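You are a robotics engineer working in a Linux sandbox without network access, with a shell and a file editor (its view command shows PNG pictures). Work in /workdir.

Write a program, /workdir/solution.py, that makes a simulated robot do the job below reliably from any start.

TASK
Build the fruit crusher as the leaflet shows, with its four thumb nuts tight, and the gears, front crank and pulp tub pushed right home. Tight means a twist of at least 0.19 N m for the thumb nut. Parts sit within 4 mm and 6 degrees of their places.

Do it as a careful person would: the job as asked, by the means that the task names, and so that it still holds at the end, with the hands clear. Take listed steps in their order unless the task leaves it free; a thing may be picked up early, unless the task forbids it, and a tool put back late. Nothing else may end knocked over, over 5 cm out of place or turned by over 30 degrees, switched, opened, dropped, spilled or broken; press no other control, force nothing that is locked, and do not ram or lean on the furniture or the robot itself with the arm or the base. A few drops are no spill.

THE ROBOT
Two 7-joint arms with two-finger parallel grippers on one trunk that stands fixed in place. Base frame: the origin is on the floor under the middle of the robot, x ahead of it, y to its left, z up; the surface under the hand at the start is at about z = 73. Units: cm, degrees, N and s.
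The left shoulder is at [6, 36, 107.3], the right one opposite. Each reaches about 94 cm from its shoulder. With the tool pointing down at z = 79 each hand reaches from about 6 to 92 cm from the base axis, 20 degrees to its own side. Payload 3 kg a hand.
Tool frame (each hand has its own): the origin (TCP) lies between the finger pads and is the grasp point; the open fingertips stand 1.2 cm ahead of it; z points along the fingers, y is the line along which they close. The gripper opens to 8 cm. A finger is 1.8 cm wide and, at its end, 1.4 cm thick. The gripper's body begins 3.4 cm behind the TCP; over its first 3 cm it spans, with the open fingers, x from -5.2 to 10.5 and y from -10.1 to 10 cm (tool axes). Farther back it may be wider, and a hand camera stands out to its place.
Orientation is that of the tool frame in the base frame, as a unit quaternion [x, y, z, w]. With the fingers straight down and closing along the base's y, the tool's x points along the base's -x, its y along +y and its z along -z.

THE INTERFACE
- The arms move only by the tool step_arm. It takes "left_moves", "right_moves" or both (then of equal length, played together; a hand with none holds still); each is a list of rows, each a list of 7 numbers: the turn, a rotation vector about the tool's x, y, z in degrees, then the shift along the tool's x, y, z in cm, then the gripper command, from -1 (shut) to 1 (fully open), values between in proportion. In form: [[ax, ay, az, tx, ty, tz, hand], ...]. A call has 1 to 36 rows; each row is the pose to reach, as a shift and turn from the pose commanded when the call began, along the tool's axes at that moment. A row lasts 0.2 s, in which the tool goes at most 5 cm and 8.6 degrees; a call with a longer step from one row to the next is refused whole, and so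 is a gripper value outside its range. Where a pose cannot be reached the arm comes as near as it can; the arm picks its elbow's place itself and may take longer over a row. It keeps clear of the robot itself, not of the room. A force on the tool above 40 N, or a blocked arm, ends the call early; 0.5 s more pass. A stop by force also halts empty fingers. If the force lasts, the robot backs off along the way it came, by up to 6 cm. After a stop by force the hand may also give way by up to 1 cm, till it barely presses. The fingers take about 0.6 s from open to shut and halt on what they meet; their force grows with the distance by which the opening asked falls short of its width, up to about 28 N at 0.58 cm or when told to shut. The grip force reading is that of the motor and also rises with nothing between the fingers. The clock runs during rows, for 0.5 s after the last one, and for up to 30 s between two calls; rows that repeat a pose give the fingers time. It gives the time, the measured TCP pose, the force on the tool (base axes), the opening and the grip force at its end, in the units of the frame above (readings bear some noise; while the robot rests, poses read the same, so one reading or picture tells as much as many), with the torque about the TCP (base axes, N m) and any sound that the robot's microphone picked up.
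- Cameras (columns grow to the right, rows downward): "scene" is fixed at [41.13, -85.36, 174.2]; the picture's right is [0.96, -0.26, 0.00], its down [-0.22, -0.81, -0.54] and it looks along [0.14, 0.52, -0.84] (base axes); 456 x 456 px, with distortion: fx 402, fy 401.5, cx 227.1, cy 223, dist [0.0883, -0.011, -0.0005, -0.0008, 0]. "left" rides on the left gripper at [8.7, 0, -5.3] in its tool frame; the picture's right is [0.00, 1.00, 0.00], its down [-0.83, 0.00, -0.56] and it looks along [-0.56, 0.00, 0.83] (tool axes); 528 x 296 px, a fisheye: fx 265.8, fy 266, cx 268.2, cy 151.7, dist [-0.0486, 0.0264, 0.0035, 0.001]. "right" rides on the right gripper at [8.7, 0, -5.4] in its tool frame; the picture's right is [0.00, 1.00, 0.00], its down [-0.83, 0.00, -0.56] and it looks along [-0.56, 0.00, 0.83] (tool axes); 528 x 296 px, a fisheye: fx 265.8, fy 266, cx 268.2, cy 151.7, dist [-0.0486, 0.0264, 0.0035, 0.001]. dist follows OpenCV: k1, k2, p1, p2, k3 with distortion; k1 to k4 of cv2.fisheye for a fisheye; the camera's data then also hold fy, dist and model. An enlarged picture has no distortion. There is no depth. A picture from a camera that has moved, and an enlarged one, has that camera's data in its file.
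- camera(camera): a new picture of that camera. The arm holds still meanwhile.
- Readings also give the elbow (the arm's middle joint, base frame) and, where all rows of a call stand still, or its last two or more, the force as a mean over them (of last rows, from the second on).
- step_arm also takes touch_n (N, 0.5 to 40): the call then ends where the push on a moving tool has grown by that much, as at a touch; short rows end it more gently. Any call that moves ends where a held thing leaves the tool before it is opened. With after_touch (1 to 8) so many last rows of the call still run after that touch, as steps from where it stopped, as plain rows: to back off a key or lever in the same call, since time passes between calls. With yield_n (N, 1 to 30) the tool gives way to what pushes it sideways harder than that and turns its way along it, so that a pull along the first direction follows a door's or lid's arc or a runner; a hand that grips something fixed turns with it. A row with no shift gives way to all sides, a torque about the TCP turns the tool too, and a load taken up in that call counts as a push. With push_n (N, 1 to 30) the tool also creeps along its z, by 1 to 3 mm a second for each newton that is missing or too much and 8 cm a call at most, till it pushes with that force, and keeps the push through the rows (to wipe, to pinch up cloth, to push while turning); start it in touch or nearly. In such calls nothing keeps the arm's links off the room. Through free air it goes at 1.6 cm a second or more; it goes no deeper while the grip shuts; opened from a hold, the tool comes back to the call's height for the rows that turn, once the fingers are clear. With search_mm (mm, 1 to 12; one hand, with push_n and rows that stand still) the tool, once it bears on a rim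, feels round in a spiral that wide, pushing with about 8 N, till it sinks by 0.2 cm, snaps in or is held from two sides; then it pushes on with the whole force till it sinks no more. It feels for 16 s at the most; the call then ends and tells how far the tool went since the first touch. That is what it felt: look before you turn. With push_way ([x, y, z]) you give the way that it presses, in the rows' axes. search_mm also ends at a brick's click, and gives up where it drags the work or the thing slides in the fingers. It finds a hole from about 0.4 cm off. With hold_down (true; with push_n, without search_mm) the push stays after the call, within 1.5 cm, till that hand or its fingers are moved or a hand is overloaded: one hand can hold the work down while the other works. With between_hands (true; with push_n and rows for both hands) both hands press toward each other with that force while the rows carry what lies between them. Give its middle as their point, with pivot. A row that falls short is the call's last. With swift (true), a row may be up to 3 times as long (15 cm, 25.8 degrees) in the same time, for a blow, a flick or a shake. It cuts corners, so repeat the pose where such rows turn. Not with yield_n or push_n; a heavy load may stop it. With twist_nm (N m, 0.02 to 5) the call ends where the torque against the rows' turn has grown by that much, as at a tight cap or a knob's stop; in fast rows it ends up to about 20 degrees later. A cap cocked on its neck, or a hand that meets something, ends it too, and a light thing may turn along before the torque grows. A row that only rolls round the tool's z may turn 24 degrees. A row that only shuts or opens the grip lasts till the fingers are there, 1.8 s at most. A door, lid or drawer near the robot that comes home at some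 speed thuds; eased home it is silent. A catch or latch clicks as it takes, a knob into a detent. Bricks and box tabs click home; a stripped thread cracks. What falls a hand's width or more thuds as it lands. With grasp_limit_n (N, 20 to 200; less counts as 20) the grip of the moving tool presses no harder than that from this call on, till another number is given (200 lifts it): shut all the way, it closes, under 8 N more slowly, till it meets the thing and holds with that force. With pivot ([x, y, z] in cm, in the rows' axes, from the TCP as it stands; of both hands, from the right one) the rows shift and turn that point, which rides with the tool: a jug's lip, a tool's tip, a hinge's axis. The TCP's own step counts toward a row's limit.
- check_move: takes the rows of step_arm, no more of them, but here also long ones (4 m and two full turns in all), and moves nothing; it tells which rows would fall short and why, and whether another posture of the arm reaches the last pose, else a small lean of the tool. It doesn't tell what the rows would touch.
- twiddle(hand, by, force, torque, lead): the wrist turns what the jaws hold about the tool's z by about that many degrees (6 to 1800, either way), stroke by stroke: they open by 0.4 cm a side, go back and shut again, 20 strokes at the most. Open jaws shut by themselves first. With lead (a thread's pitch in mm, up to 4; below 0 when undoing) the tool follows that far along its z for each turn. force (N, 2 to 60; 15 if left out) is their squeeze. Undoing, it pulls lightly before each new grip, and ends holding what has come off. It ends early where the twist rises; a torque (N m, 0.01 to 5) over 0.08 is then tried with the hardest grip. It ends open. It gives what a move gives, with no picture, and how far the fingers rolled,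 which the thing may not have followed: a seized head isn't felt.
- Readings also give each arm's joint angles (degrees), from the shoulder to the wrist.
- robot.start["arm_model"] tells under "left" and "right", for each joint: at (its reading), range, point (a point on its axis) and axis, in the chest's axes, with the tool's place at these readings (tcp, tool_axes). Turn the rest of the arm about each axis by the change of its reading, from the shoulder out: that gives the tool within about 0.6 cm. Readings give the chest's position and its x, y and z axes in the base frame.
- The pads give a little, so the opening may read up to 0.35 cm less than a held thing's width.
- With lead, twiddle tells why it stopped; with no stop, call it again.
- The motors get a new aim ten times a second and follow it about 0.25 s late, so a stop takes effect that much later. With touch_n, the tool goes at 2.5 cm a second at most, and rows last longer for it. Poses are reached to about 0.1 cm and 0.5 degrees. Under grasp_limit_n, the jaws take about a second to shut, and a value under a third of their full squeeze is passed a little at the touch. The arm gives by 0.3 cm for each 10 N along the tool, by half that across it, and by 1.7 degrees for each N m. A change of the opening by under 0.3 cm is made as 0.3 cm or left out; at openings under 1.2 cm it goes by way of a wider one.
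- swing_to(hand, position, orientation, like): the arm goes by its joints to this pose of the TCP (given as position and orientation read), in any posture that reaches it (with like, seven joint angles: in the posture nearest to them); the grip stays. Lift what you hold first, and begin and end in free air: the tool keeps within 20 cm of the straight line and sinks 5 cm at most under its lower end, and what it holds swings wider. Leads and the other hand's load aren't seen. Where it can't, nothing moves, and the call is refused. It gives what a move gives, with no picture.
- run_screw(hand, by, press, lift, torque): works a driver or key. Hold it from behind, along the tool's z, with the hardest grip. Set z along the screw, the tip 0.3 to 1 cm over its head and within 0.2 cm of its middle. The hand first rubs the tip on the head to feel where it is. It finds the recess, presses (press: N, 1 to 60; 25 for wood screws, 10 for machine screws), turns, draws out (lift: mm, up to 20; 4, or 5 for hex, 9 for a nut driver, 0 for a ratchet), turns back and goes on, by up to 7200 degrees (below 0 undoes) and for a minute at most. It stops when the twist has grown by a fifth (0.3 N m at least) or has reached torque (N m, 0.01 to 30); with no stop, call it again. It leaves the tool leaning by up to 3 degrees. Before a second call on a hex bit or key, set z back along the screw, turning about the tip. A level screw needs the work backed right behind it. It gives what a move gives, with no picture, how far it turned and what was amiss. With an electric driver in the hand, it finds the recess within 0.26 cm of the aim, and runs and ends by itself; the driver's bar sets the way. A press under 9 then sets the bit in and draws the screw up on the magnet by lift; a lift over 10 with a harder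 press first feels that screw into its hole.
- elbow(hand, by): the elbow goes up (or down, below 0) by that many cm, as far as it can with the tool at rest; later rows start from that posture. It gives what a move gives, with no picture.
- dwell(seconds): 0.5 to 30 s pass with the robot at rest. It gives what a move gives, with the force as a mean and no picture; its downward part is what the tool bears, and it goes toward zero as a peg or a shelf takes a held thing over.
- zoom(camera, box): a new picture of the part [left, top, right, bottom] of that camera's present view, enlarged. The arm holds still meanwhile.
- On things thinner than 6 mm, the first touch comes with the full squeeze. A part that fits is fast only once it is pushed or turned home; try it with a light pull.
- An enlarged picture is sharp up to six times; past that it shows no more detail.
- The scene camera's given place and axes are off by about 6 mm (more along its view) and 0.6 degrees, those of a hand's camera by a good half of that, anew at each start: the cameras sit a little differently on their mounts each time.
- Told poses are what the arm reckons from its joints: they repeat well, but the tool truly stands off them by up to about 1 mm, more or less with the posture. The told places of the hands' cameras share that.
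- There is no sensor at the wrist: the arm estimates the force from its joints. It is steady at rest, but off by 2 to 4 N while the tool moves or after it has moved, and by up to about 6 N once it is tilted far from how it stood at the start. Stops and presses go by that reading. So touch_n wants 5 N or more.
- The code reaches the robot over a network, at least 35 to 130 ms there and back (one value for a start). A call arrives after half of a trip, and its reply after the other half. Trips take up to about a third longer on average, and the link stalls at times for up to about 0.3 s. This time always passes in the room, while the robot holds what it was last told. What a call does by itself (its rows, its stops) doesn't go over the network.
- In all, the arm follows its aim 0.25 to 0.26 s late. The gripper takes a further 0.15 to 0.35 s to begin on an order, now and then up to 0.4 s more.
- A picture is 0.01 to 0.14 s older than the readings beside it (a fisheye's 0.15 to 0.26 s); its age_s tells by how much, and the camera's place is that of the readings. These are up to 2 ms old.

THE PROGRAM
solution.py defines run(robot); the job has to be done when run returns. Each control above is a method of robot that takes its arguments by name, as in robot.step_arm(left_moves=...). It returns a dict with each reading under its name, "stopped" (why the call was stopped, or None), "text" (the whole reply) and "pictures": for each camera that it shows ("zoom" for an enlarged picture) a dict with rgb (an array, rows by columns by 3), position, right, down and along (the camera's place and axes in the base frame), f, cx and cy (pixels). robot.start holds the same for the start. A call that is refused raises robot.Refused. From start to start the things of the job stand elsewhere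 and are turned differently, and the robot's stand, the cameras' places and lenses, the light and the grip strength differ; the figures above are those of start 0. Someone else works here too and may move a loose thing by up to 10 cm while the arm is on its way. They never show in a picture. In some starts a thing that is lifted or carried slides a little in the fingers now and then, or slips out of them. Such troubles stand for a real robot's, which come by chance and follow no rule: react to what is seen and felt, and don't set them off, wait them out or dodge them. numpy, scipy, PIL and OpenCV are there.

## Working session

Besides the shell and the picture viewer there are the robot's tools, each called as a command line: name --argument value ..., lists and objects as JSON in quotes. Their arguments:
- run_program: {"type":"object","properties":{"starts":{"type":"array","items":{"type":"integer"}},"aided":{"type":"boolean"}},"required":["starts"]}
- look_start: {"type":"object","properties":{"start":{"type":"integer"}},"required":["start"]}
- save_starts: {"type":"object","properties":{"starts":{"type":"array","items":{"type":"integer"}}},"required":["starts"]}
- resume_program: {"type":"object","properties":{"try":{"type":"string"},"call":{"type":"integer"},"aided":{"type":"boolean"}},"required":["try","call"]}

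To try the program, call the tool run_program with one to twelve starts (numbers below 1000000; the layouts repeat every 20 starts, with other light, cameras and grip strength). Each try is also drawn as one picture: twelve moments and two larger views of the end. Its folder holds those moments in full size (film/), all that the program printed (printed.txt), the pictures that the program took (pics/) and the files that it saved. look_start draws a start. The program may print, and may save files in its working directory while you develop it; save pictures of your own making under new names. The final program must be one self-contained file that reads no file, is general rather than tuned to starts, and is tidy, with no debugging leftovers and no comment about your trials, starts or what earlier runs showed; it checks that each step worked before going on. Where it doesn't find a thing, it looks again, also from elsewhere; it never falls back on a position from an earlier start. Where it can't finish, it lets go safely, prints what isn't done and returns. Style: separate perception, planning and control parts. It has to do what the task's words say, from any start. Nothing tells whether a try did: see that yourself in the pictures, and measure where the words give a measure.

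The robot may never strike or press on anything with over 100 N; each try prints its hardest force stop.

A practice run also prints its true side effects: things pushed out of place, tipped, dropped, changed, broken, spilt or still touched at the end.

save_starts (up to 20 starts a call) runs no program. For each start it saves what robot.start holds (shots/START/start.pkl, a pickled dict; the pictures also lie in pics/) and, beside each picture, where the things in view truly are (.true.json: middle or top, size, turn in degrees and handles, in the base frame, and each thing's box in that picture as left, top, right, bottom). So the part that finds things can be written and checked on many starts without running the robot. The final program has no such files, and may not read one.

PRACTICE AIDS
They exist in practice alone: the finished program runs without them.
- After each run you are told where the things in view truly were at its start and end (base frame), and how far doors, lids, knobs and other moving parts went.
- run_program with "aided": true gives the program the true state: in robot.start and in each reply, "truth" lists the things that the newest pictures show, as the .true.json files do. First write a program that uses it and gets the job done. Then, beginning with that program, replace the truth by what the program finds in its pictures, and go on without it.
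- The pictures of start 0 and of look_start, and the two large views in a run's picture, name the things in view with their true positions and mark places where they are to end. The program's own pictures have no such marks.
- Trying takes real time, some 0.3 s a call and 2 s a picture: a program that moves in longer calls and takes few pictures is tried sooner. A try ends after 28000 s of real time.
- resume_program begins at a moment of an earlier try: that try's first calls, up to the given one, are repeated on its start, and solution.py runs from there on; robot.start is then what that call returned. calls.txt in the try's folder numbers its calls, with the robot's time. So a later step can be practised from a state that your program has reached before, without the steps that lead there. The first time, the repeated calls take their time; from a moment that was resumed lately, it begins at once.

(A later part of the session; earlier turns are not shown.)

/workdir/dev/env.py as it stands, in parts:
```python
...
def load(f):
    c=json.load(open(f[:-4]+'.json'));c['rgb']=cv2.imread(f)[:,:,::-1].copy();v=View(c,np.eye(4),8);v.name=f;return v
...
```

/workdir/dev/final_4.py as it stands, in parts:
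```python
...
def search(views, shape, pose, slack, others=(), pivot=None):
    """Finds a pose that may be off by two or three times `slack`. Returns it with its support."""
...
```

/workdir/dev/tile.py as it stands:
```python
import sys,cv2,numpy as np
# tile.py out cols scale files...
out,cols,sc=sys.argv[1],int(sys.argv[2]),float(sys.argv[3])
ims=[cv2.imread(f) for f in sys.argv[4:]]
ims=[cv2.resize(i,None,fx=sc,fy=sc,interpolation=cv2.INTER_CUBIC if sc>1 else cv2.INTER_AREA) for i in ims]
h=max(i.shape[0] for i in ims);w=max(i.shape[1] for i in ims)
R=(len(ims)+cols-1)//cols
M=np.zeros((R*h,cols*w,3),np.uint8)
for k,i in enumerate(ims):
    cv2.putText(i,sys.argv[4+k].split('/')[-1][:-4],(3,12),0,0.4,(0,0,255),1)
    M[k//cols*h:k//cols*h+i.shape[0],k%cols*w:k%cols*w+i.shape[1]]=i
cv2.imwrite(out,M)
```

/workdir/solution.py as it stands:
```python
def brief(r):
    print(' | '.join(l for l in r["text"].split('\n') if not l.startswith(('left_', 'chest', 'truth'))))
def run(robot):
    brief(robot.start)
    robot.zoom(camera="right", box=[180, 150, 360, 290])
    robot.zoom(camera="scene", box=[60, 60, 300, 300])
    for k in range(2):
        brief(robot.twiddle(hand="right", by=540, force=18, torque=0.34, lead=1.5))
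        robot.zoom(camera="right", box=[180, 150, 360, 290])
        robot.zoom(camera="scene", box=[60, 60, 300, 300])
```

```bash
cd /workdir && cp dev/final_4.py solution.py; python3 - <<'EOF'
import glob,re,collections,numpy as np
H=collections.defaultdict(lambda:[0,0]); bad=[]
for f in glob.glob('runs/0[345]*/log.txt'):
    for l in open(f,errors='ignore'):
        if '. twiddle' in l:
            m=re.search(r' j \[([^\]]*)\](.*)',l); j=list(map(int,m[1].split())); s=m[2].strip()
            b=bool(s) and 'torque' not in s
            k=j[3]//10*10 if j[3]<150 else j[3]//5*5
            H[k][0]+=1; H[k][1]+=b
            if b: bad.append((f[5:-8],j,s[:70]))
for k in sorted(H): print(k,H[k])
for b in bad: print(b)
EOF
python3 - <<'EOF'
import pickle
s=pickle.load(open('/workdir/shots/18/start.pkl','rb')); print(s['arm_model']['right']['range'])
EOF
sed -n '/^class Planner/,/def relay/p' src/42_plan.py | head -150
```

```text
20 [1, 0]
30 [8, 1]
40 [11, 0]
50 [16, 0]
60 [6, 0]
70 [49, 0]
80 [68, 0]
90 [157, 0]
100 [164, 0]
110 [118, 0]
120 [105, 0]
130 [155, 1]
140 [150, 0]
150 [33, 1]
155 [11, 0]
160 [15, 0]
165 [10, 0]
('033_start177', [21, 71, -8, 32, 10, 74, 101], 'the wrist has no room to roll')
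('030_start150', [11, 6, 20, 137, 1, 42, -80], 'the grip shut on nothing')
('046_start242', [23, -2, 23, 151, 12, 28, -10], 'the force on the tool passed its limit at 49 N (the readings are from ')
[[-164.0, 164.0], [-99.0, 99.0], [-164.0, 164.0], [6.0, 174.0], [-164.0, 164.0], [-33.0, 179.0], [-209.0, 119.0]]
class Planner:
    """Chooses which arm works on which part, and how."""

    def __init__(self, scene, arms):
        self.scene, self.arms = scene, arms

    def _obstacles(self, thing):
        return Obstacles(self.scene.level, self.scene.bodies(thing))

    @staticmethod
    def _strain(arm, obstacles, paths):
        """For each list of tool poses, a cost for nearness to the arm's limits; inf if beyond."""
        room = leeway(arm, obstacles, [pose for path in paths for pose in path])
        room = np.minimum.reduceat(room, np.cumsum([0] + [len(path) for path in paths[:-1]]))
        return np.where(room > 2, 1.5 * (1 - np.minimum(room, 24) / 24) ** 2, np.inf)

    @staticmethod
    def _tightness(obstacles, path, opening, least):
        """A cost for how near the hand comes to things.

        It is inf if a finger is nearer than `least`, or the rest nearer than twice that.
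        """
        room = 1.0
        for shape, pose in (body for tool in path for body in hand_bodies(tool, opening)):
            berth = 0 if shape is FINGER else least
            room = obstacles.clearance([(shape, pose)], room + berth, table=False) - berth
            height = bounds(shape, pose)[0][2] - obstacles.level
            if room <= least or height < (0 if shape is FINGER else 0.5):
                return np.inf
        return 2 * (1 - room)

    def move(self, thing, pose, symmetries, grips, goals):
        """The cheapest way of taking a part from a pose to one of the goals, or None.

        A goal is a list of the part's poses on its way in; it is let go at the last one.
        """
        picks, puts = {}, {}
        for (g, grip), (s, symmetry) in itertools.product(enumerate(grips), enumerate(symmetries)):
            tool = pose @ symmetry @ grip.pose
            if tool[2, 2] < -0.45:
                lift = way_out(thing.kind, grip, pose @ symmetry)
                picks[g, s] = [tool, tool @ shift(z=-3), tool @ shift(z=-HOVER),
                               lift[-1] @ grip.pose, shift(z=5) @ lift[-1] @ grip.pose]
        for g, (k, goal) in itertools.product({g for g, _ in picks}, enumerate(goals)):
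            if (goal[-1] @ grips[g].pose)[2, 2] < -0.45:
                puts[g, k] = [step @ grips[g].pose for step in goal[::-1]]
                puts[g, k].append(puts[g, k][0] @ shift(z=-4))
        if not puts:
            return None
        obstacles = self._obstacles(thing)

        @functools.cache
        def tightness(g, index, picking):
            if picking:
                return self._tightness(obstacles, picks[g, index], grips[g].width + SPARE_OPENING, 0.15)
            return self._tightness(obstacles, puts[g, index], grips[g].width + 0.3, 0)

        options = []
        for arm in self.arms:
            pick_strain = dict(zip(picks, self._strain(arm, obstacles, list(picks.values()))))
            put_strain = dict(zip(puts, self._strain(arm, obstacles, list(puts.values()))))
            for (g, s), k in itertools.product(picks, range(len(goals))):
                if np.isfinite(strain := pick_strain[g, s] + put_strain.get((g, k), np.inf)):
                    first, last = picks[g, s][0], puts[g, k][0]
                    distance, angle = gap(first, last)
                    leaning = 2 + first[2, 2] + last[2, 2]
                    cost = grips[g].cost + strain + distance / 100 + angle / 400 + 6 * leaning
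                    options.append((cost, g, s, k, arm))
        best = Move(np.inf, *[None] * 5)
        for cost, g, s, k, arm in sorted(options, key=lambda option: option[0]):
            for index, picking in ((s, True), (k, False)):
                if cost < best.cost:
                    cost += tightness(g, index, picking)
            if cost < best.cost:
                best = Move(cost, thing, arm, grips[g], symmetries[s], goals[k])
        return best if best.thing else None

    def stroke(self, thing, paths, opening):
        """The best of several paths of the empty hand, given in the frame's axes, or None."""
        placed = [[self.scene.frame @ blend(start, end, part) for start, end in zip(path, path[1:])
                   for part in np.linspace(0, 1, 4 + int(gap(start, end)[0] / 8))] for path in paths]
        obstacles = self._obstacles(thing)
        costs = [self._tightness(obstacles, path, opening, 0.05) + 0.5 * rank / len(paths)
                 for rank, path in enumerate(placed)]
        return cheapest(Stroke(cost, thing, arm, opening, path) for arm in self.arms
                        for path, cost in zip(paths, costs + self._strain(arm, obstacles, placed))
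                        if np.isfinite(cost))

    def _unhandiness(self, thing, spots):
        """For spots to which a thing may go, a cost for being cramped, near the edge or far off."""
        scene = self.scene
        room = np.full(len(spots), 13.0)
        for other, pose in scene.bodies(thing):
            for corners in (apply(pose, solid) for solid in other.solids):
                below_hand = corners[:, 2].max() < scene.level + BELOW_HAND
                room = np.minimum(room, outside_by(ConvexHull(corners[:, :2]), spots) + 7 * below_hand)
        near_edge = np.maximum(outside_by(scene.ground, spots) + 7, 0)
        costs = np.linalg.norm(spots - thing.middle, axis=1) / 15 + near_edge - room
        for arm in self.arms:
            reach = np.linalg.norm((spots - arm.kinematics.shoulder)[:, :2], axis=1)
            costs += np.maximum(np.abs(reach - 53) - 18, 0) / 3
        return costs

    def resting_places(self, thing, attitude):
        """For free spots on the table, the roomiest and handiest first: the ways to set it there."""
        scene, shape = self.scene, thing.shape
        spots = apply(scene.frame, [(x, y, 0) for x in range(-24, 31, 2) for y in range(-50, 61, 2)])
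        spots = spots[outside_by(scene.ground, spots) < -2]
        costs = self._unhandiness(thing, spots)
        centred = shift(*-apply(attitude, shape.middle)[:2], -bounds(shape, attitude)[0][2]) @ attitude
        obstacles = self._obstacles(thing)
        for spot in distinct(spots[np.argsort(costs)], 3, 40):
            poses = [shift(*spot[:2], scene.level) @ turn(Z, yaw) @ centred
                     for yaw in range(0, 360, 30)]
            yield [pose for pose in poses
                   if outside_by(scene.ground, apply(pose, shape.corners)).max() < 1.5
                   and obstacles.clearance([(shape, pose)], 2, table=False) >= 2]

    def put_away(self, thing, arm, grip, origin):
        """The poses through which an arm can set down the part that it took from `origin`."""
        obstacles = self._obstacles(thing)
        for poses in itertools.chain([[origin]], self.resting_places(thing, origin)):
            for pose in poses:
                goal = [*way_out(thing.kind, grip, pose)[::-1], pose]
                path = [step @ grip.pose for step in goal]
                if np.isfinite(self._strain(arm, obstacles, [path])[0]) and np.isfinite(
                        self._tightness(obstacles, [shift(z=0.5) @ tool for tool in path],
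                                        grip.width + 0.8, 0.2)):
                    return goal
        return [shift(z=5) @ origin, origin]

    def reaches(self, kind, *places):
        """Whether one arm can hold a part, in the usual grip, at all these places on the frame."""
        path = [self.scene.frame @ place @ FITTING_GRIPS[kind][0].pose for place in places]
        return any(arm.kinematics.solve(path)[1].min() > 2 for arm in self.arms)

    def to_seat(self, thing, pose, way_in):
        return self.move(thing, pose, SYMMETRIES[thing.kind], FITTING_GRIPS[thing.kind], [way_in])

    def can_lift(self, thing, pose, grips):
        return self.move(thing, pose, AS_IT_LIES, grips, [[pose]]) is not None

    def relay(self, thing, way_in):
```

```bash
cd /workdir && cmp solution.py dev/final_4.py && echo "solution = final_4"
```

```text
solution = final_4
```

run_program --starts '[301,302,303,304,308,309,311,312]'

```text
start 301: the program ran to its end; ended at 1869 s after 603 calls; force stops 0; side effects: none; picture: runs/061_start301/film.png
truly, at the start (base frame, cm): bearing block middle [48.2, 6.6, 74.3], turned -52.0 degrees; bearing block middle [57.3, 5.5, 74.3], turned -2.0 degrees; bearing block middle [40.0, -7.6, 74.3], turned 64.0 degrees; bearing block middle [51.2, 17.3, 74.3], turned 144.0 degrees; fluted roller middle [60.7, -46.7, 76.6], turned -10.0 degrees; gear middle [46.7, -55.8, 77.1], turned -15.0 degrees; keeper bar middle [45.2, -28.9, 73.5], turned 107.0 degrees; fluted roller middle [69.0, -48.2, 76.6], turned 170.0 degrees; gear middle [45.4, -61.0, 77.1], turned -15.0 degrees; keeper bar middle [37.8, -43.9, 73.5], turned 178.0 degrees; crank middle [49.7, -46.1, 74.1], turned 8.0 degrees; hopper middle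 [68.3, 26.2, 76.9], turned -127.0 degrees; pulp tub middle [72.2, 4.6, 75.5], turned -98.0 degrees; thumb nut middle [48.6, 25.8, 74.6], turned 144.0 degrees; thumb nut middle [54.7, 26.6, 74.6], turned -101.0 degrees; thumb nut middle [42.5, 14.6, 74.6], turned 112.0 degrees
truly, at the end (base frame, cm): bearing block middle [57.4, -9.4, 84.2], turned -90.0 degrees; bearing block middle [62.6, -20.6, 84.2], turned -90.0 degrees; bearing block middle [57.4, -20.6, 84.2], turned 90.0 degrees; bearing block middle [62.6, -9.4, 84.2], turned 90.0 degrees; fluted roller middle [62.5, -16.6, 84.5], turned 0.0 degrees; gear middle [62.5, -22.6, 84.5], turned 0.0 degrees; keeper bar middle [60.0, -9.5, 86.0], turned 90.0 degrees; fluted roller middle [57.4, -16.6, 84.5], turned 180.0 degrees; gear middle [57.3, -22.6, 84.5], turned 180.0 degrees; keeper bar middle [60.0, -20.7, 86.0], turned 90.0 degrees; crank middle [57.3, -27.2, 81.0], turned 152.0 degrees; hopper middle [60.0, -15.1, 91.4], turned -90.0 degrees; pulp tub middle [58.4, -15.0, 77.1], turned -90.0 degrees; thumb nut middle [68.5, -9.4, 88.1], turned 144.0 degrees; thumb nut middle [51.5, -9.4, 88.1], turned -170.0 degrees; thumb nut middle [68.5, -20.6, 88.1], turned 118.0 degrees
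The fruit crusher is built.

start 302: the program ran to its end; ended at 2005 s after 719 calls; force stops 0; side effects: none; picture: runs/061_start302/film.png
truly, at the start (base frame, cm): bearing block middle [36.8, 22.3, 74.3], turned 168.0 degrees; bearing block middle [33.6, 31.0, 74.3], turned 153.0 degrees; bearing block middle [32.6, 14.0, 74.3], turned 113.0 degrees; bearing block middle [46.3, 2.4, 74.3], turned 129.0 degrees; fluted roller middle [44.3, -34.2, 76.6], turned -10.0 degrees; gear middle [42.1, -51.2, 77.1], turned -10.0 degrees; keeper bar middle [24.5, -9.2, 73.5], turned -175.0 degrees; fluted roller middle [52.6, -35.6, 76.6], turned 170.0 degrees; gear middle [41.2, -56.5, 77.1], turned -10.0 degrees; keeper bar middle [29.7, -10.2, 73.5], turned -7.0 degrees; crank middle [31.6, -39.3, 74.1], turned 15.0 degrees; hopper middle [49.3, 38.4, 76.9], turned -178.0 degrees; pulp tub middle [54.6, 11.4, 75.5], turned -91.0 degrees; thumb nut middle [25.3, 28.9, 74.6], turned 177.0 degrees; thumb nut middle [26.2, 22.3, 74.6], turned 86.0 degrees; thumb nut middle [35.9, 5.8, 74.6], turned -10.0 degrees
truly, at the end (base frame, cm): bearing block middle [42.4, -4.4, 84.2], turned -90.0 degrees; bearing block middle [47.6, -4.4, 84.2], turned 90.0 degrees; bearing block middle [47.6, -15.6, 84.2], turned 90.0 degrees; bearing block middle [42.4, -15.6, 84.2], turned 90.0 degrees; fluted roller middle [42.4, -11.6, 84.5], turned 180.0 degrees; gear middle [47.5, -17.6, 84.5], turned 0.0 degrees; keeper bar middle [45.1, -4.5, 86.0], turned -90.0 degrees; fluted roller middle [47.5, -11.6, 84.5], turned 0.0 degrees; gear middle [42.3, -17.6, 84.5], turned 180.0 degrees; keeper bar middle [45.0, -15.6, 86.0], turned -90.0 degrees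; crank middle [42.4, -22.2, 81.0], turned 4.0 degrees; hopper middle [45.0, -10.0, 91.4], turned -90.0 degrees; pulp tub middle [43.4, -10.0, 77.1], turned -90.0 degrees; thumb nut middle [36.5, -15.6, 88.1], turned 152.0 degrees; thumb nut middle [53.5, -4.4, 88.1], turned 83.0 degrees; thumb nut middle [36.5, -4.4, 88.1], turned -1.0 degrees
front left bearing block: the part slipped out of the fingers
left keeper bar: the part slipped out of the fingers
The fruit crusher is built.

start 303: the program ran to its end; ended at 1930 s after 674 calls; force stops 0; side effects: none; picture: runs/061_start303/film.png
truly, at the start (base frame, cm): bearing block middle [59.2, 22.9, 74.3], turned 67.0 degrees; bearing block middle [36.6, 13.3, 74.3], turned -50.0 degrees; bearing block middle [77.5, 17.7, 74.3], turned 11.0 degrees; bearing block middle [59.5, 2.5, 74.3], turned -143.0 degrees; fluted roller middle [56.2, -39.7, 76.6], turned 1.0 degrees; gear middle [42.6, -43.2, 77.1], turned -15.0 degrees; keeper bar middle [39.9, -4.4, 73.5], turned -17.0 degrees; fluted roller middle [64.5, -39.6, 76.6], turned -179.0 degrees; gear middle [41.2, -48.4, 77.1], turned -15.0 degrees; keeper bar middle [44.1, -24.0, 73.5], turned -108.0 degrees; crank middle [42.5, -33.9, 74.1], turned 8.0 degrees; hopper middle [75.2, 34.6, 76.9], turned 13.0 degrees; pulp tub middle [64.4, 10.9, 75.5], turned -87.0 degrees; thumb nut middle [52.2, 29.4, 74.6], turned 1.0 degrees; thumb nut middle [43.4, 26.8, 74.6], turned -14.0 degrees; thumb nut middle [48.1, 17.7, 74.6], turned -114.0 degrees
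truly, at the end (base frame, cm): bearing block middle [62.6, -4.4, 84.2], turned 90.0 degrees; bearing block middle [57.4, -4.4, 84.2], turned -90.0 degrees; bearing block middle [62.6, -15.6, 84.2], turned 90.0 degrees; bearing block middle [57.4, -15.6, 84.2], turned -90.0 degrees; fluted roller middle [57.4, -11.6, 84.5], turned 179.0 degrees; gear middle [62.5, -17.6, 84.5], turned 0.0 degrees; keeper bar middle [60.0, -4.4, 86.0], turned -90.0 degrees; fluted roller middle [62.5, -11.6, 84.5], turned 0.0 degrees; gear middle [57.3, -17.6, 84.5], turned 180.0 degrees; keeper bar middle [60.0, -15.5, 86.0], turned -90.0 degrees; crank middle [57.2, -22.3, 81.1], turned -133.0 degrees; hopper middle [59.9, -10.1, 91.4], turned 90.0 degrees; pulp tub middle [64.4, 10.9, 75.5], turned -87.0 degrees; thumb nut middle [68.5, -4.4, 88.1], turned -16.0 degrees; thumb nut middle [51.5, -4.4, 88.1], turned -35.0 degrees; thumb nut middle [68.5, -15.6, 88.1], turned -117.0 degrees
pulp tub: the jaws missed the tub
pulp tub: the jaws missed the tub
pulp tub: the jaws missed the tub
pulp tub: the jaws missed the tub
pulp tub: the jaws missed the tub
pulp tub: the jaws missed the tub
Not done: pulp tub

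start 304: the program ran to its end; ended at 2482 s after 897 calls; force stops 0; side effects: none; picture: runs/061_start304/film.png
truly, at the start (base frame, cm): bearing block middle [37.3, 7.4, 74.3], turned 177.0 degrees; bearing block middle [56.3, 18.0, 74.3], turned 141.0 degrees; bearing block middle [49.8, 18.3, 74.3], turned -130.0 degrees; bearing block middle [55.3, 4.9, 74.3], turned -123.0 degrees; fluted roller middle [58.3, -49.8, 76.6], turned 10.0 degrees; gear middle [47.3, -52.3, 77.1], turned -1.0 degrees; keeper bar middle [41.2, -12.1, 73.5], turned 23.0 degrees; fluted roller middle [66.6, -48.4, 76.6], turned -170.0 degrees; gear middle [47.2, -57.7, 77.1], turned -1.0 degrees; keeper bar middle [50.2, -30.3, 73.5], turned 78.0 degrees; crank middle [42.9, -40.1, 74.1], turned 0.0 degrees; hopper middle [55.2, 33.0, 76.9], turned -111.0 degrees; pulp tub middle [69.5, 4.6, 75.5], turned -104.0 degrees; thumb nut middle [41.6, 23.0, 74.6], turned -38.0 degrees; thumb nut middle [44.7, 18.2, 74.6], turned -88.0 degrees; thumb nut middle [40.0, 12.7, 74.6], turned 161.0 degrees
truly, at the end (base frame, cm): bearing block middle [62.6, -20.6, 84.2], turned 90.0 degrees; bearing block middle [62.6, -9.4, 84.2], turned 90.0 degrees; bearing block middle [57.4, -20.6, 84.2], turned 90.0 degrees; bearing block middle [57.4, -9.4, 84.2], turned -90.0 degrees; fluted roller middle [57.4, -16.6, 84.5], turned 180.0 degrees; gear middle [57.3, -22.6, 84.6], turned -5.0 degrees; keeper bar middle [60.0, -9.4, 86.0], turned -90.0 degrees; fluted roller middle [62.5, -16.6, 84.5], turned 0.0 degrees; gear middle [62.5, -22.6, 84.5], turned 0.0 degrees; keeper bar middle [60.0, -20.6, 86.0], turned -90.0 degrees; crank middle [57.2, -27.3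, 81.1], turned -171.0 degrees; hopper middle [60.0, -15.1, 91.4], turned -90.0 degrees; pulp tub middle [58.4, -14.8, 77.1], turned -90.0 degrees; thumb nut middle [68.5, -9.4, 88.1], turned -49.0 degrees; thumb nut middle [51.5, -9.4, 88.1], turned -107.0 degrees; thumb nut middle [68.5, -20.6, 88.1], turned 148.0 degrees
front left bearing block: the jaws missed the block
front left bearing block: the part slipped out of the fingers
front right bearing block: the part slipped out of the fingers
rear gear: the part slipped out of the fingers
front gear: the part slipped out of the fingers
The fruit crusher is built.

start 308: the program ran to its end; ended at 1585 s after 642 calls; force stops 0; side effects: gr bearing on the floor; picture: runs/061_start308/film.png
truly, at the start (base frame, cm): bearing block middle [49.1, 37.2, 74.3], turned 121.0 degrees; bearing block middle [45.7, 22.5, 74.3], turned -132.0 degrees; bearing block middle [30.6, 1.1, 74.3], turned -174.0 degrees; bearing block middle [42.4, 11.4, 74.3], turned 41.0 degrees; fluted roller middle [52.5, -40.1, 76.6], turned -9.0 degrees; gear middle [39.6, -43.6, 77.1], turned -1.0 degrees; keeper bar middle [35.2, -2.8, 73.5], turned -5.0 degrees; fluted roller middle [60.7, -41.4, 76.6], turned 171.0 degrees; gear middle [39.4, -49.0, 77.1], turned -1.0 degrees; keeper bar middle [39.5, -5.0, 73.5], turned 0.0 degrees; crank middle [50.3, -23.2, 74.1], turned 20.0 degrees; hopper middle [72.9, 34.3, 76.9], turned -160.0 degrees; pulp tub middle [58.8, 14.7, 75.5], turned 108.0 degrees; thumb nut middle [34.1, 34.0, 74.6], turned -86.0 degrees; thumb nut middle [32.5, 28.1, 74.6], turned -77.0 degrees; thumb nut middle [43.9, 29.4, 74.6], turned -90.0 degrees
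truly, at the end (base frame, cm): bearing block middle [57.6, 0.6, 84.2], turned 90.0 degrees; bearing block middle [52.4, 0.6, 84.2], turned -90.0 degrees; bearing block middle [36.8, 6.4, 1.2], turned -36.0 degrees; bearing block middle [57.6, -10.7, 84.2], turned 90.0 degrees; fluted roller middle [52.5, -40.1, 76.6], turned -9.0 degrees; gear middle [39.6, -43.6, 77.1], turned -1.0 degrees; keeper bar middle [35.2, -2.8, 73.5], turned -5.0 degrees; fluted roller middle [60.7, -41.4, 76.6], turned 171.0 degrees; gear middle [39.4, -49.0, 77.1], turned -1.0 degrees; keeper bar middle [39.5, -5.0, 73.5], turned 0.0 degrees; crank middle [50.3, -23.2, 74.1], turned 20.0 degrees; hopper middle [72.9, 34.3, 76.9], turned -160.0 degrees; pulp tub middle [58.8, 14.7, 75.5], turned 108.0 degrees; thumb nut middle [34.1, 34.0, 74.6], turned -86.0 degrees; thumb nut middle [32.5, 28.1, 74.6], turned -77.0 degrees; thumb nut middle [43.9, 29.4, 74.6], turned -90.0 degrees
front right bearing block: the part slipped out of the fingers
front right bearing block: no block can be found
front right bearing block: no block can be found
Not done: front right bearing block, rear roller, front roller, left keeper bar, right keeper bar, rear left thumb nut, front left thumb nut, rear right thumb nut, front right thumb nut, rear gear, front gear, crank, crank straight down, hopper, pulp tub

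start 309: the program ran to its end; ended at 1947 s after 652 calls; force stops 0; side effects: none; picture: runs/061_start309/film.png
truly, at the start (base frame, cm): bearing block middle [51.4, 19.3, 74.3], turned -52.0 degrees; bearing block middle [47.3, 45.9, 74.3], turned 57.0 degrees; bearing block middle [32.6, 40.1, 74.3], turned -47.0 degrees; bearing block middle [33.6, -12.9, 74.3], turned -15.0 degrees; fluted roller middle [54.9, -35.1, 76.6], turned -14.0 degrees; gear middle [36.9, -41.8, 77.1], turned -10.0 degrees; keeper bar middle [31.3, 1.7, 73.5], turned -6.0 degrees; fluted roller middle [63.0, -37.2, 76.6], turned 166.0 degrees; gear middle [35.9, -47.1, 77.1], turned -10.0 degrees; keeper bar middle [50.5, -18.9, 73.5], turned 72.0 degrees; crank middle [38.7, -30.8, 74.1], turned 4.0 degrees; hopper middle [62.5, 37.8, 76.9], turned 41.0 degrees; pulp tub middle [67.5, 16.9, 75.5], turned -90.0 degrees; thumb nut middle [38.3, 39.1, 74.6], turned -91.0 degrees; thumb nut middle [41.2, 15.7, 74.6], turned 169.0 degrees; thumb nut middle [47.3, 12.1, 74.6], turned -99.0 degrees
truly, at the end (base frame, cm): bearing block middle [57.6, -10.6, 84.2], turned -90.0 degrees; bearing block middle [57.6, 0.6, 84.2], turned 90.0 degrees; bearing block middle [52.4, 0.6, 84.2], turned -90.0 degrees; bearing block middle [52.4, -10.6, 84.2], turned -90.0 degrees; fluted roller middle [57.6, -6.6, 84.5], turned 0.0 degrees; gear middle [57.6, -12.6, 84.5], turned 0.0 degrees; keeper bar middle [55.0, 0.6, 86.0], turned -90.0 degrees; fluted roller middle [52.4, -6.6, 84.5], turned 180.0 degrees; gear middle [52.3, -12.6, 84.5], turned 180.0 degrees; keeper bar middle [55.0, -10.7, 86.0], turned 90.0 degrees; crank middle [52.3, -17.3, 81.1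], turned -62.0 degrees; hopper middle [55.0, -5.0, 91.4], turned 90.0 degrees; pulp tub middle [53.4, -5.0, 77.1], turned -90.0 degrees; thumb nut middle [63.5, 0.6, 88.1], turned -164.0 degrees; thumb nut middle [63.5, -10.6, 88.1], turned -87.0 degrees; thumb nut middle [46.5, -10.6, 88.1], turned -118.0 degrees
The fruit crusher is built.

start 311: the program ran to its end; ended at 1997 s after 695 calls; force stops 0; side effects: none; picture: runs/061_start311/film.png
truly, at the start (base frame, cm): bearing block middle [46.9, 18.8, 74.3], turned -132.0 degrees; bearing block middle [53.6, 41.0, 74.3], turned 71.0 degrees; bearing block middle [44.1, 40.3, 74.3], turned -112.0 degrees; bearing block middle [51.3, 31.2, 74.3], turned -122.0 degrees; fluted roller middle [59.9, -33.9, 76.6], turned -2.0 degrees; gear middle [44.2, -43.5, 77.1], turned -32.0 degrees; keeper bar middle [36.3, -10.5, 73.5], turned -2.0 degrees; fluted roller middle [68.2, -34.2, 76.6], turned 178.0 degrees; gear middle [41.4, -48.1, 77.1], turned -32.0 degrees; keeper bar middle [53.7, -20.2, 73.5], turned -88.0 degrees; crank middle [41.7, -31.3, 74.1], turned -1.0 degrees; hopper middle [62.9, 30.4, 76.9], turned 90.0 degrees; pulp tub middle [66.9, 13.7, 75.5], turned -88.0 degrees; thumb nut middle [39.7, 34.4, 74.6], turned -83.0 degrees; thumb nut middle [53.0, 15.1, 74.6], turned -126.0 degrees; thumb nut middle [38.8, 20.5, 74.6], turned 17.0 degrees
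truly, at the end (base frame, cm): bearing block middle [57.4, 0.6, 84.2], turned 90.0 degrees; bearing block middle [62.6, -10.6, 84.2], turned 90.0 degrees; bearing block middle [62.6, 0.6, 84.2], turned -90.0 degrees; bearing block middle [57.4, -10.6, 84.2], turned 90.0 degrees; fluted roller middle [62.5, -6.6, 84.5], turned 0.0 degrees; gear middle [62.5, -12.6, 84.5], turned 0.0 degrees; keeper bar middle [60.0, 0.6, 86.0], turned -90.0 degrees; fluted roller middle [57.4, -6.6, 84.5], turned 180.0 degrees; gear middle [57.4, -12.6, 84.5], turned 180.0 degrees; keeper bar middle [60.1, -10.6, 86.0], turned -90.0 degrees; crank middle [57.4, -17.2, 81.0], turned -24.0 degrees; hopper middle [60.0, -5.1, 91.4], turned 90.0 degrees; pulp tub middle [58.4, -5.1, 77.1], turned -90.0 degrees; thumb nut middle [68.5, 0.6, 88.1], turned -96.0 degrees; thumb nut middle [68.5, -10.6, 88.1], turned -139.0 degrees; thumb nut middle [51.5, 0.6, 88.1], turned -3.0 degrees
front right thumb nut: the part slipped out of the fingers
The fruit crusher is built.

start 312: the program ran to its end; ended at 1924 s after 671 calls; force stops 0; side effects: none; picture: runs/061_start312/film.png
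truly, at the start (base frame, cm): bearing block middle [33.9, 26.7, 74.3], turned 3.0 degrees; bearing block middle [40.6, 38.3, 74.3], turned 12.0 degrees; bearing block middle [63.7, 2.9, 74.3], turned 171.0 degrees; bearing block middle [62.2, -9.2, 74.3], turned 88.0 degrees; fluted roller middle [42.8, -37.8, 76.6], turned 5.0 degrees; gear middle [30.0, -42.5, 77.1], turned 19.0 degrees; keeper bar middle [47.1, -21.1, 73.5], turned -93.0 degrees; fluted roller middle [51.2, -37.0, 76.6], turned -175.0 degrees; gear middle [31.7, -47.6, 77.1], turned 19.0 degrees; keeper bar middle [26.6, -3.5, 73.5], turned 7.0 degrees; crank middle [30.0, -24.8, 74.1], turned -15.0 degrees; hopper middle [54.7, 36.3, 76.9], turned -122.0 degrees; pulp tub middle [41.7, 14.4, 75.5], turned -66.0 degrees; thumb nut middle [34.7, 38.5, 74.6], turned -106.0 degrees; thumb nut middle [27.1, 27.8, 74.6], turned -147.0 degrees; thumb nut middle [26.5, 19.5, 74.6], turned -69.0 degrees
truly, at the end (base frame, cm): bearing block middle [47.6, 0.6, 84.2], turned 90.0 degrees; bearing block middle [42.4, -10.6, 84.2], turned 90.0 degrees; bearing block middle [42.4, 0.6, 84.2], turned 90.0 degrees; bearing block middle [47.6, -10.6, 84.2], turned 90.0 degrees; fluted roller middle [42.4, -6.6, 84.5], turned 180.0 degrees; gear middle [42.4, -12.6, 84.5], turned 180.0 degrees; keeper bar middle [45.1, -10.6, 86.0], turned -90.0 degrees; fluted roller middle [47.6, -6.6, 84.5], turned 0.0 degrees; keeper bar middle [45.0, 0.6, 86.0], turned -90.0 degrees; crank middle [42.4, -17.2, 81.0], turned -34.0 degrees; hopper middle [44.9, -5.1, 91.4], turned -90.0 degrees; pulp tub middle [43.3, -4.9, 77.1], turned -90.0 degrees; thumb nut middle [53.5, 0.6, 88.1], turned -121.0 degrees; thumb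 nut middle [36.5, 0.6, 88.1], turned -167.0 degrees; thumb nut middle [53.5, -10.6, 88.1], turned -138.0 degrees; thumb nut middle [36.5, -10.6, 88.1], turned 173.0 degrees
The fruit crusher is built.
```

```bash
cd /workdir; r=061_start303; tail -75 runs/$r/calls.txt | awk '{printf "%s:%s:%s ", $1,$2,substr($4,1,5)}'; echo; python3 dev/tile.py /tmp/a.png 4 0.8 $(ls runs/$r/pics/*_zoom.png | sort -t/ -k4 -n | tail -12 | head -8); grep -n "def tub_shape" -A22 src/20_models.py; grep -n '"tub"' src/*.py
```

```text
600:1823.3:zoom 601:1825.6:step_ 602:1828.0:step_ 603:1828.9:step_ 604:1830.1:step_ 605:1832.3:step_ 606:1833.4:dwell 607:1833.5:zoom 608:1838.1:step_ 609:1839.2:dwell 610:1839.3:zoom 611:1840.9:step_ 612:1843.5:step_ 613:1844.7:step_ 614:1846.1:step_ 615:1848.3:step_ 616:1849.4:dwell 617:1849.5:zoom 618:1851.3:dwell 619:1852.5:step_ 620:1853.6:dwell 621:1853.7:zoom 622:1855.3:step_ 623:1858.1:step_ 624:1859.5:step_ 625:1860.7:step_ 626:1862.9:step_ 627:1863.9:dwell 628:1864.0:zoom 629:1865.8:dwell 630:1867.0:step_ 631:1868.1:dwell 632:1868.2:zoom 633:1869.8:step_ 634:1872.3:step_ 635:1873.5:step_ 636:1874.7:step_ 637:1876.9:step_ 638:1878.0:dwell 639:1878.1:zoom 640:1879.9:dwell 641:1881.1:step_ 642:1882.2:dwell 643:1882.3:zoom 644:1883.9:step_ 645:1886.7:step_ 646:1887.9:step_ 647:1889.1:step_ 648:1891.3:step_ 649:1892.4:dwell 650:1892.5:zoom 651:1894.3:dwell 652:1895.5:step_ 653:1896.6:dwell 654:1896.7:zoom 655:1898.3:step_ 656:1901.0:step_ 657:1902.2:step_ 658:1903.4:step_ 659:1905.6:step_ 660:1906.7:dwell 661:1906.8:zoom 662:1908.6:dwell 663:1909.9:step_ 664:1911.0:dwell 665:1911.1:zoom 666:1912.7:step_ 667:1915.3:step_ 668:1916.7:step_ 669:1917.9:step_ 670:1920.1:step_ 671:1921.2:dwell 672:1921.3:zoom 673:1925.7:step_ 674:1929.7:step_ 
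108:def tub_shape():
109-    solids = [box(6.4, 4.3, (0, 0.3)), box((-10, -6.4), 1.2, (2.75, 4.4))]
110-    for side in SIGNS:
111-        solids += [box(6.4, (side * 4, side * 4.3), (0.3, 5)),
112-                   box((side * 6.1, side * 6.4), 4, (0.3, 5))]
113-    return Shape(solids)
114-
115-
116-def roller_rack_shape():
117-    solids = [box(7.38, 7.4, (0, 0.78))]
118-    for side in SIGNS:
119-        rail = (side * 4.92, side * 6.12)
120-        solids.append(box(6.9, rail, (0.78, 3)))
121-        solids += [box(span, rail, (3, 3.95)) for span in ((-6.9, -4.95), 3.48, (4.95, 6.9))]
122-    return Shape(solids, step=0.4)
123-
124-
125-def gear_rack_shape():
126-    solids = [box(3.95, 4.92, (0, 1.18))]
127-    for middle, side in itertools.product((2.7, -2.7), SIGNS):
128-        solids += [box(3.18, (middle + side * 0.86, middle + side * 1.22), (1.18, 2.6)),
129-                   box((side * 2.83, side * 3.18), (middle - 0.86, middle + 0.86), (1.18, 2.6))]
130-    return Shape(solids, step=0.3)
src/20_models.py:173:          "hopper": hopper_shape(), "tub": tub_shape(), "roller rack": roller_rack_shape(),
src/20_models.py:181:COUNTS = {"leaflet": 1, "roller rack": 1, "gear rack": 1, "hopper": 1, "tub": 1, "bar": 2,
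src/20_models.py:191:    "tub": [turn(X, tilt) for tilt in (0, 90, 180, 270)] + [turn(Y, 90)]}
src/42_plan.py:68:    "block": HALF_TURNS, "hopper": HALF_TURNS, "crank": AS_IT_LIES, "tub": AS_IT_LIES,
src/42_plan.py:89:    "tub": [Grip(hold((-8.7, 0, 3.6), yaw, lean), 2.4, abs(lean) / 30)
src/42_plan.py:107:    "tub": [((-8.7, 0, 3.6), Y, 2.4), ((-8.7, 0, 3.6), Z, 1.65), ((6.25, 0, 4.2), X, 0.3)]
src/42_plan.py:118:TIPPING = {"block": 31, "nut": 10, "gear": 8, "hopper": 20, "tub": 20}
src/42_plan.py:119:SMALL_PARTS, VESSELS = ("block", "nut", "gear"), ("hopper", "tub")
src/42_plan.py:390:        others = self.scene.loose("block", "nut", "bar", "crank", "hopper", "tub")
src/60_job.py:274:        tub = self.scene.fitted_at("tub", home)
src/60_job.py:277:            self.fetch("tub", [shift(-1.1, 0, 2) @ entry, shift(4.5) @ entry, rest])
```

View /tmp/a.png

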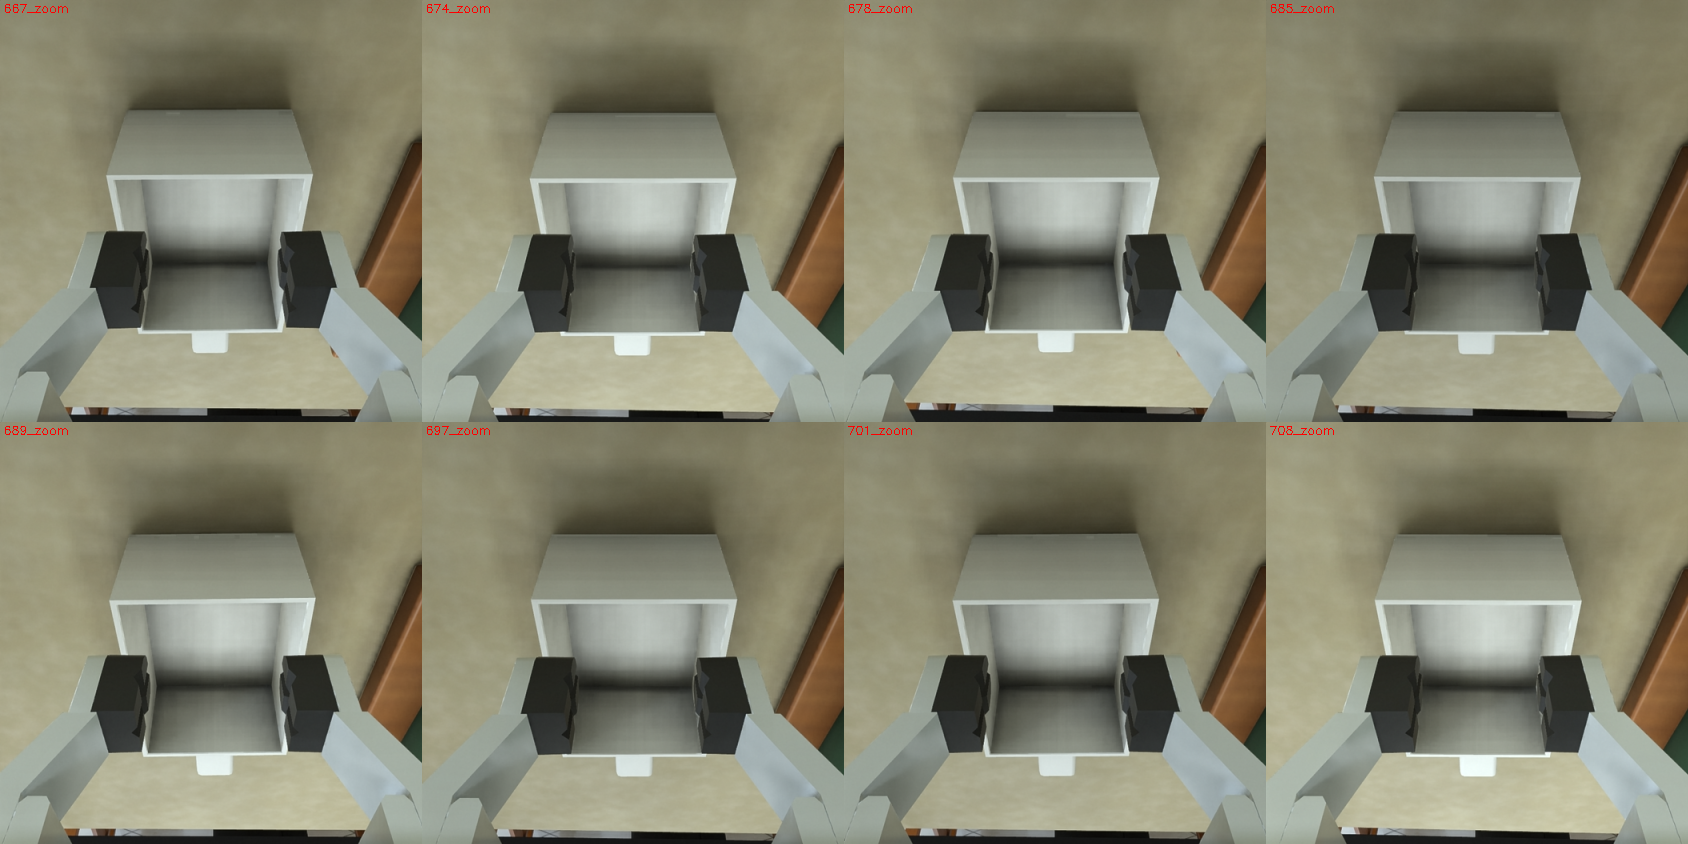

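```bash
cd /workdir && cat src/34_scene.py
```

```text
def on_table(view, shape, pose, level, others):
    """Whether the table's colour shows round a body."""
    corners = apply(pose, shape.corners) * [1, 1, 0]
    outward = ring(0.8, level, 24)
    points = corners[np.argmax(outward @ corners.T, axis=1)] + outward
    pixels = view.project(points[view.in_sight(points, [(shape, pose), *others], 0.1)])
    return view.coloured("table", pixels).sum() > 0.3 * view.shows(pixels).sum()


def overlap(first, second):
    """Whether two bodies share a good part of the smaller one's ground."""
    small, large = sorted((ConvexHull(apply(pose, shape.corners)[:, :2])
                           for shape, pose in (first, second)), key=lambda hull: hull.volume)
    rim = small.points[small.vertices]
    return (outside_by(large, (rim + rim.mean(axis=0)) / 2) < 0).mean() > 0.25


class Thing:
    def __init__(self, kind, pose):
        self.kind, self.shape, self.pose = kind, SHAPES[kind], pose
        self.fitted = kind == "frame"
        self.bore_known = False

    @property
    def middle(self):
        return apply(self.pose, self.shape.middle)


class Scene:
    """What the robot believes to stand where."""

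    def __init__(self):
        self.level = TABLE_Z
        self.things = []
        self.footprints = np.zeros((0, 2))

    @property
    def frame(self):
        return self.things[0].pose

    @property
    def ground(self):
        """The part of the table that is known to be there, since things have stood round it."""
        return ConvexHull(self.footprints)

    def add(self, kind, pose):
        self.things.append(Thing(kind, pose))
        self.footprints = np.vstack([self.footprints, apply(pose, SHAPES[kind].corners)[:, :2]])
        for load, place in RACK_LOADS.get(kind, ()):
            self.add(load, pose @ place)

    def move_frame(self, pose):
        """Takes a fresh measure of the frame; all that is fitted goes with it."""
        change = pose @ inverse(self.frame)
        for thing in self.things:
            if thing.fitted:
                thing.pose = from_twist(to_twist(change @ thing.pose))

    def loose(self, *kinds):
        return [thing for thing in self.things if thing.kind in kinds and not thing.fitted]

    def fitted_at(self, kind, place):
        """The fitted part of a kind that lies nearest a place on the frame, if any is near."""
        for thing in self.things:
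            near = gap(thing.pose, self.frame @ place)[0] < 3.5 or COUNTS.get(kind) == 1
            if thing.kind == kind and thing.fitted and near:
                return thing
        return None

    def bodies(self, *without):
        return [(thing.shape, thing.pose) for thing in self.things if thing not in without]

    def sightings(self, views, finder, most):
        """(pose, support) of things that the views bear out and nothing known accounts for."""
        known, shape = self.bodies(), finder.shape

        def best_apart(results, least, count):
            kept = []
            for pose, rating in sorted(results, key=lambda result: -result[1]):
                rivals = known + [(shape, other) for other, _ in kept]
                if rating > least and not any(overlap((shape, pose), rival) for rival in rivals):
                    kept.append((pose, rating))
            return kept[:count]

        def in_all_views(pose):
            lengths = np.array([view.edges_of(shape, pose, known)[3].sum() for view in views])
            fits = [(fit([view], shape, pose, ON_TABLE / 2, known, reaches=(4, 2)), length ** 2)
                    for view, length in zip(views, lengths) if length >= 0.4 * lengths.max()]
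            mean = np.average([[*twist_between(pose, found), rating] for (found, rating), _ in fits],
                              axis=0, weights=[weight for _, weight in fits])
            whole = max(view.shows(view.project(apply(pose, shape.corners))).mean() for view in views)
            return nudged(pose, mean[:6]), mean[6] * (whole if shape.radius < 20 else 1)

        glimpses = [result for view in views
                    for result in finder.find(view, self.level, known, most + 2)
                    if on_table(view, shape, result[0], self.level, known)]
        checked = [in_all_views(nudged(pose, [0, 0, 0, 0, 0, yaw]))
                   for pose, _ in best_apart(glimpses, 0.35, most + 4) for yaw in (0, 180)]
        note('sightings', finder.kind, [(p[:2, 3].round(1).tolist(), round(float(r), 2)) for p, r in checked])  #D
        return best_apart(checked, 0.4, most)

    def missing(self):
        """How many things of each kind are yet to be found."""
        return collections.Counter(COUNTS) - collections.Counter(thing.kind for thing in self.things)

    def take_stock(self, views):
        """Adds the missing things that the views show standing upright on the table."""
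        for kind in COUNTS:
            if wanted := self.missing()[kind]:
                for pose, _ in self.sightings(views, Finder(kind), wanted):
                    self.add(kind, pose)

    def has_room(self, kind, pose):
        """Whether a thing could be there, sunk neither in the table nor in a known thing."""
        points, middle = apply(pose, SHAPES[kind].points), apply(pose, SHAPES[kind].middle)
        depths = [shape.distance(apply(inverse(at), points)).min() for shape, at in self.bodies()]
        apart = all((np.abs(thing.middle - middle) > [1.1, 1.1, 3]).any()
                    for thing in self.things if thing.kind == kind)
        return apart and min(points[:, 2].min() - self.level + 0.3, *depths) > -0.5

    def likenesses(self, view, kind):
        """(pose, support) at which a view from above may show a missing thing, the best first.

        It may lie any way up, on the table, on something low or back in its rack.
        """
        known, shape = self.bodies(), SHAPES[kind]
        heights = (0, BOARD_TOP, 2 * BOARD_TOP) if shape.radius < 4 else (0, BOARD_TOP)
        found = [result for attitude in RESTS[kind] for finder in [Finder(kind, attitude)]
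                 for height in heights for result in finder.find(view, self.level + height, known, 3)]
        slots = [rack.pose @ place for rack in self.things
                 for load, place in RACK_LOADS.get(rack.kind, ()) if load == kind]
        found += [search([view], shape, slot, [0.1, 0.5, 0.1, 1, 12, 1], known, slot) for slot in slots]
        found = [(pose, rating) for pose, rating in found
                 if rating > 0.25 and view.exposure(shape, pose, known) > 0.3
                 and (outside_by(self.ground, pose[:3, 3]) < 0
                      or on_table(view, shape, pose, self.level, known))]
        note('likenesses', kind, [(p[:3, 3].round(1).tolist(), round(float(r), 2)) for p, r in sorted(found, key=lambda r: -r[1])[:4]])  #D
        return sorted(found, key=lambda result: -result[1])

    def make_out(self, views, kind):
        """Adds a missing thing if close views, the first of them from above, agree on it."""
        known, shape = self.bodies(), SHAPES[kind]
        slack = [0.25, 0.25, 0.5] + [min(6, 20 / shape.radius)] * 3
        results = []
        for pose, _ in self.likenesses(views[0], kind)[:8]:
            pivot = shift(*apply(pose, shape.middle))
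            for yaw in range(0, 360, 90 if kind == "block" else 180):
                turned = pivot @ turn(Z, yaw) @ inverse(pivot) @ pose
                results.append(search(views, shape, turned, slack, known, pivot))
        note('make out', kind, [(p[:3, 3].round(1).tolist(), p[2, :3].round(2).tolist(), round(float(r), 2), bool(self.has_room(kind, p))) for p, r in sorted(results, key=lambda r: -r[1])[:4]])  #D
        for pose, rating in sorted(results, key=lambda result: -result[1]):
            if (rating > CERTAIN and self.has_room(kind, pose)
                    and max(view.exposure(shape, pose, known) for view in views) > 0.4):
                [show(view, [(shape, pose)], known, 'made out') for view in views]  #D
                self.add(kind, pose)
                return
```

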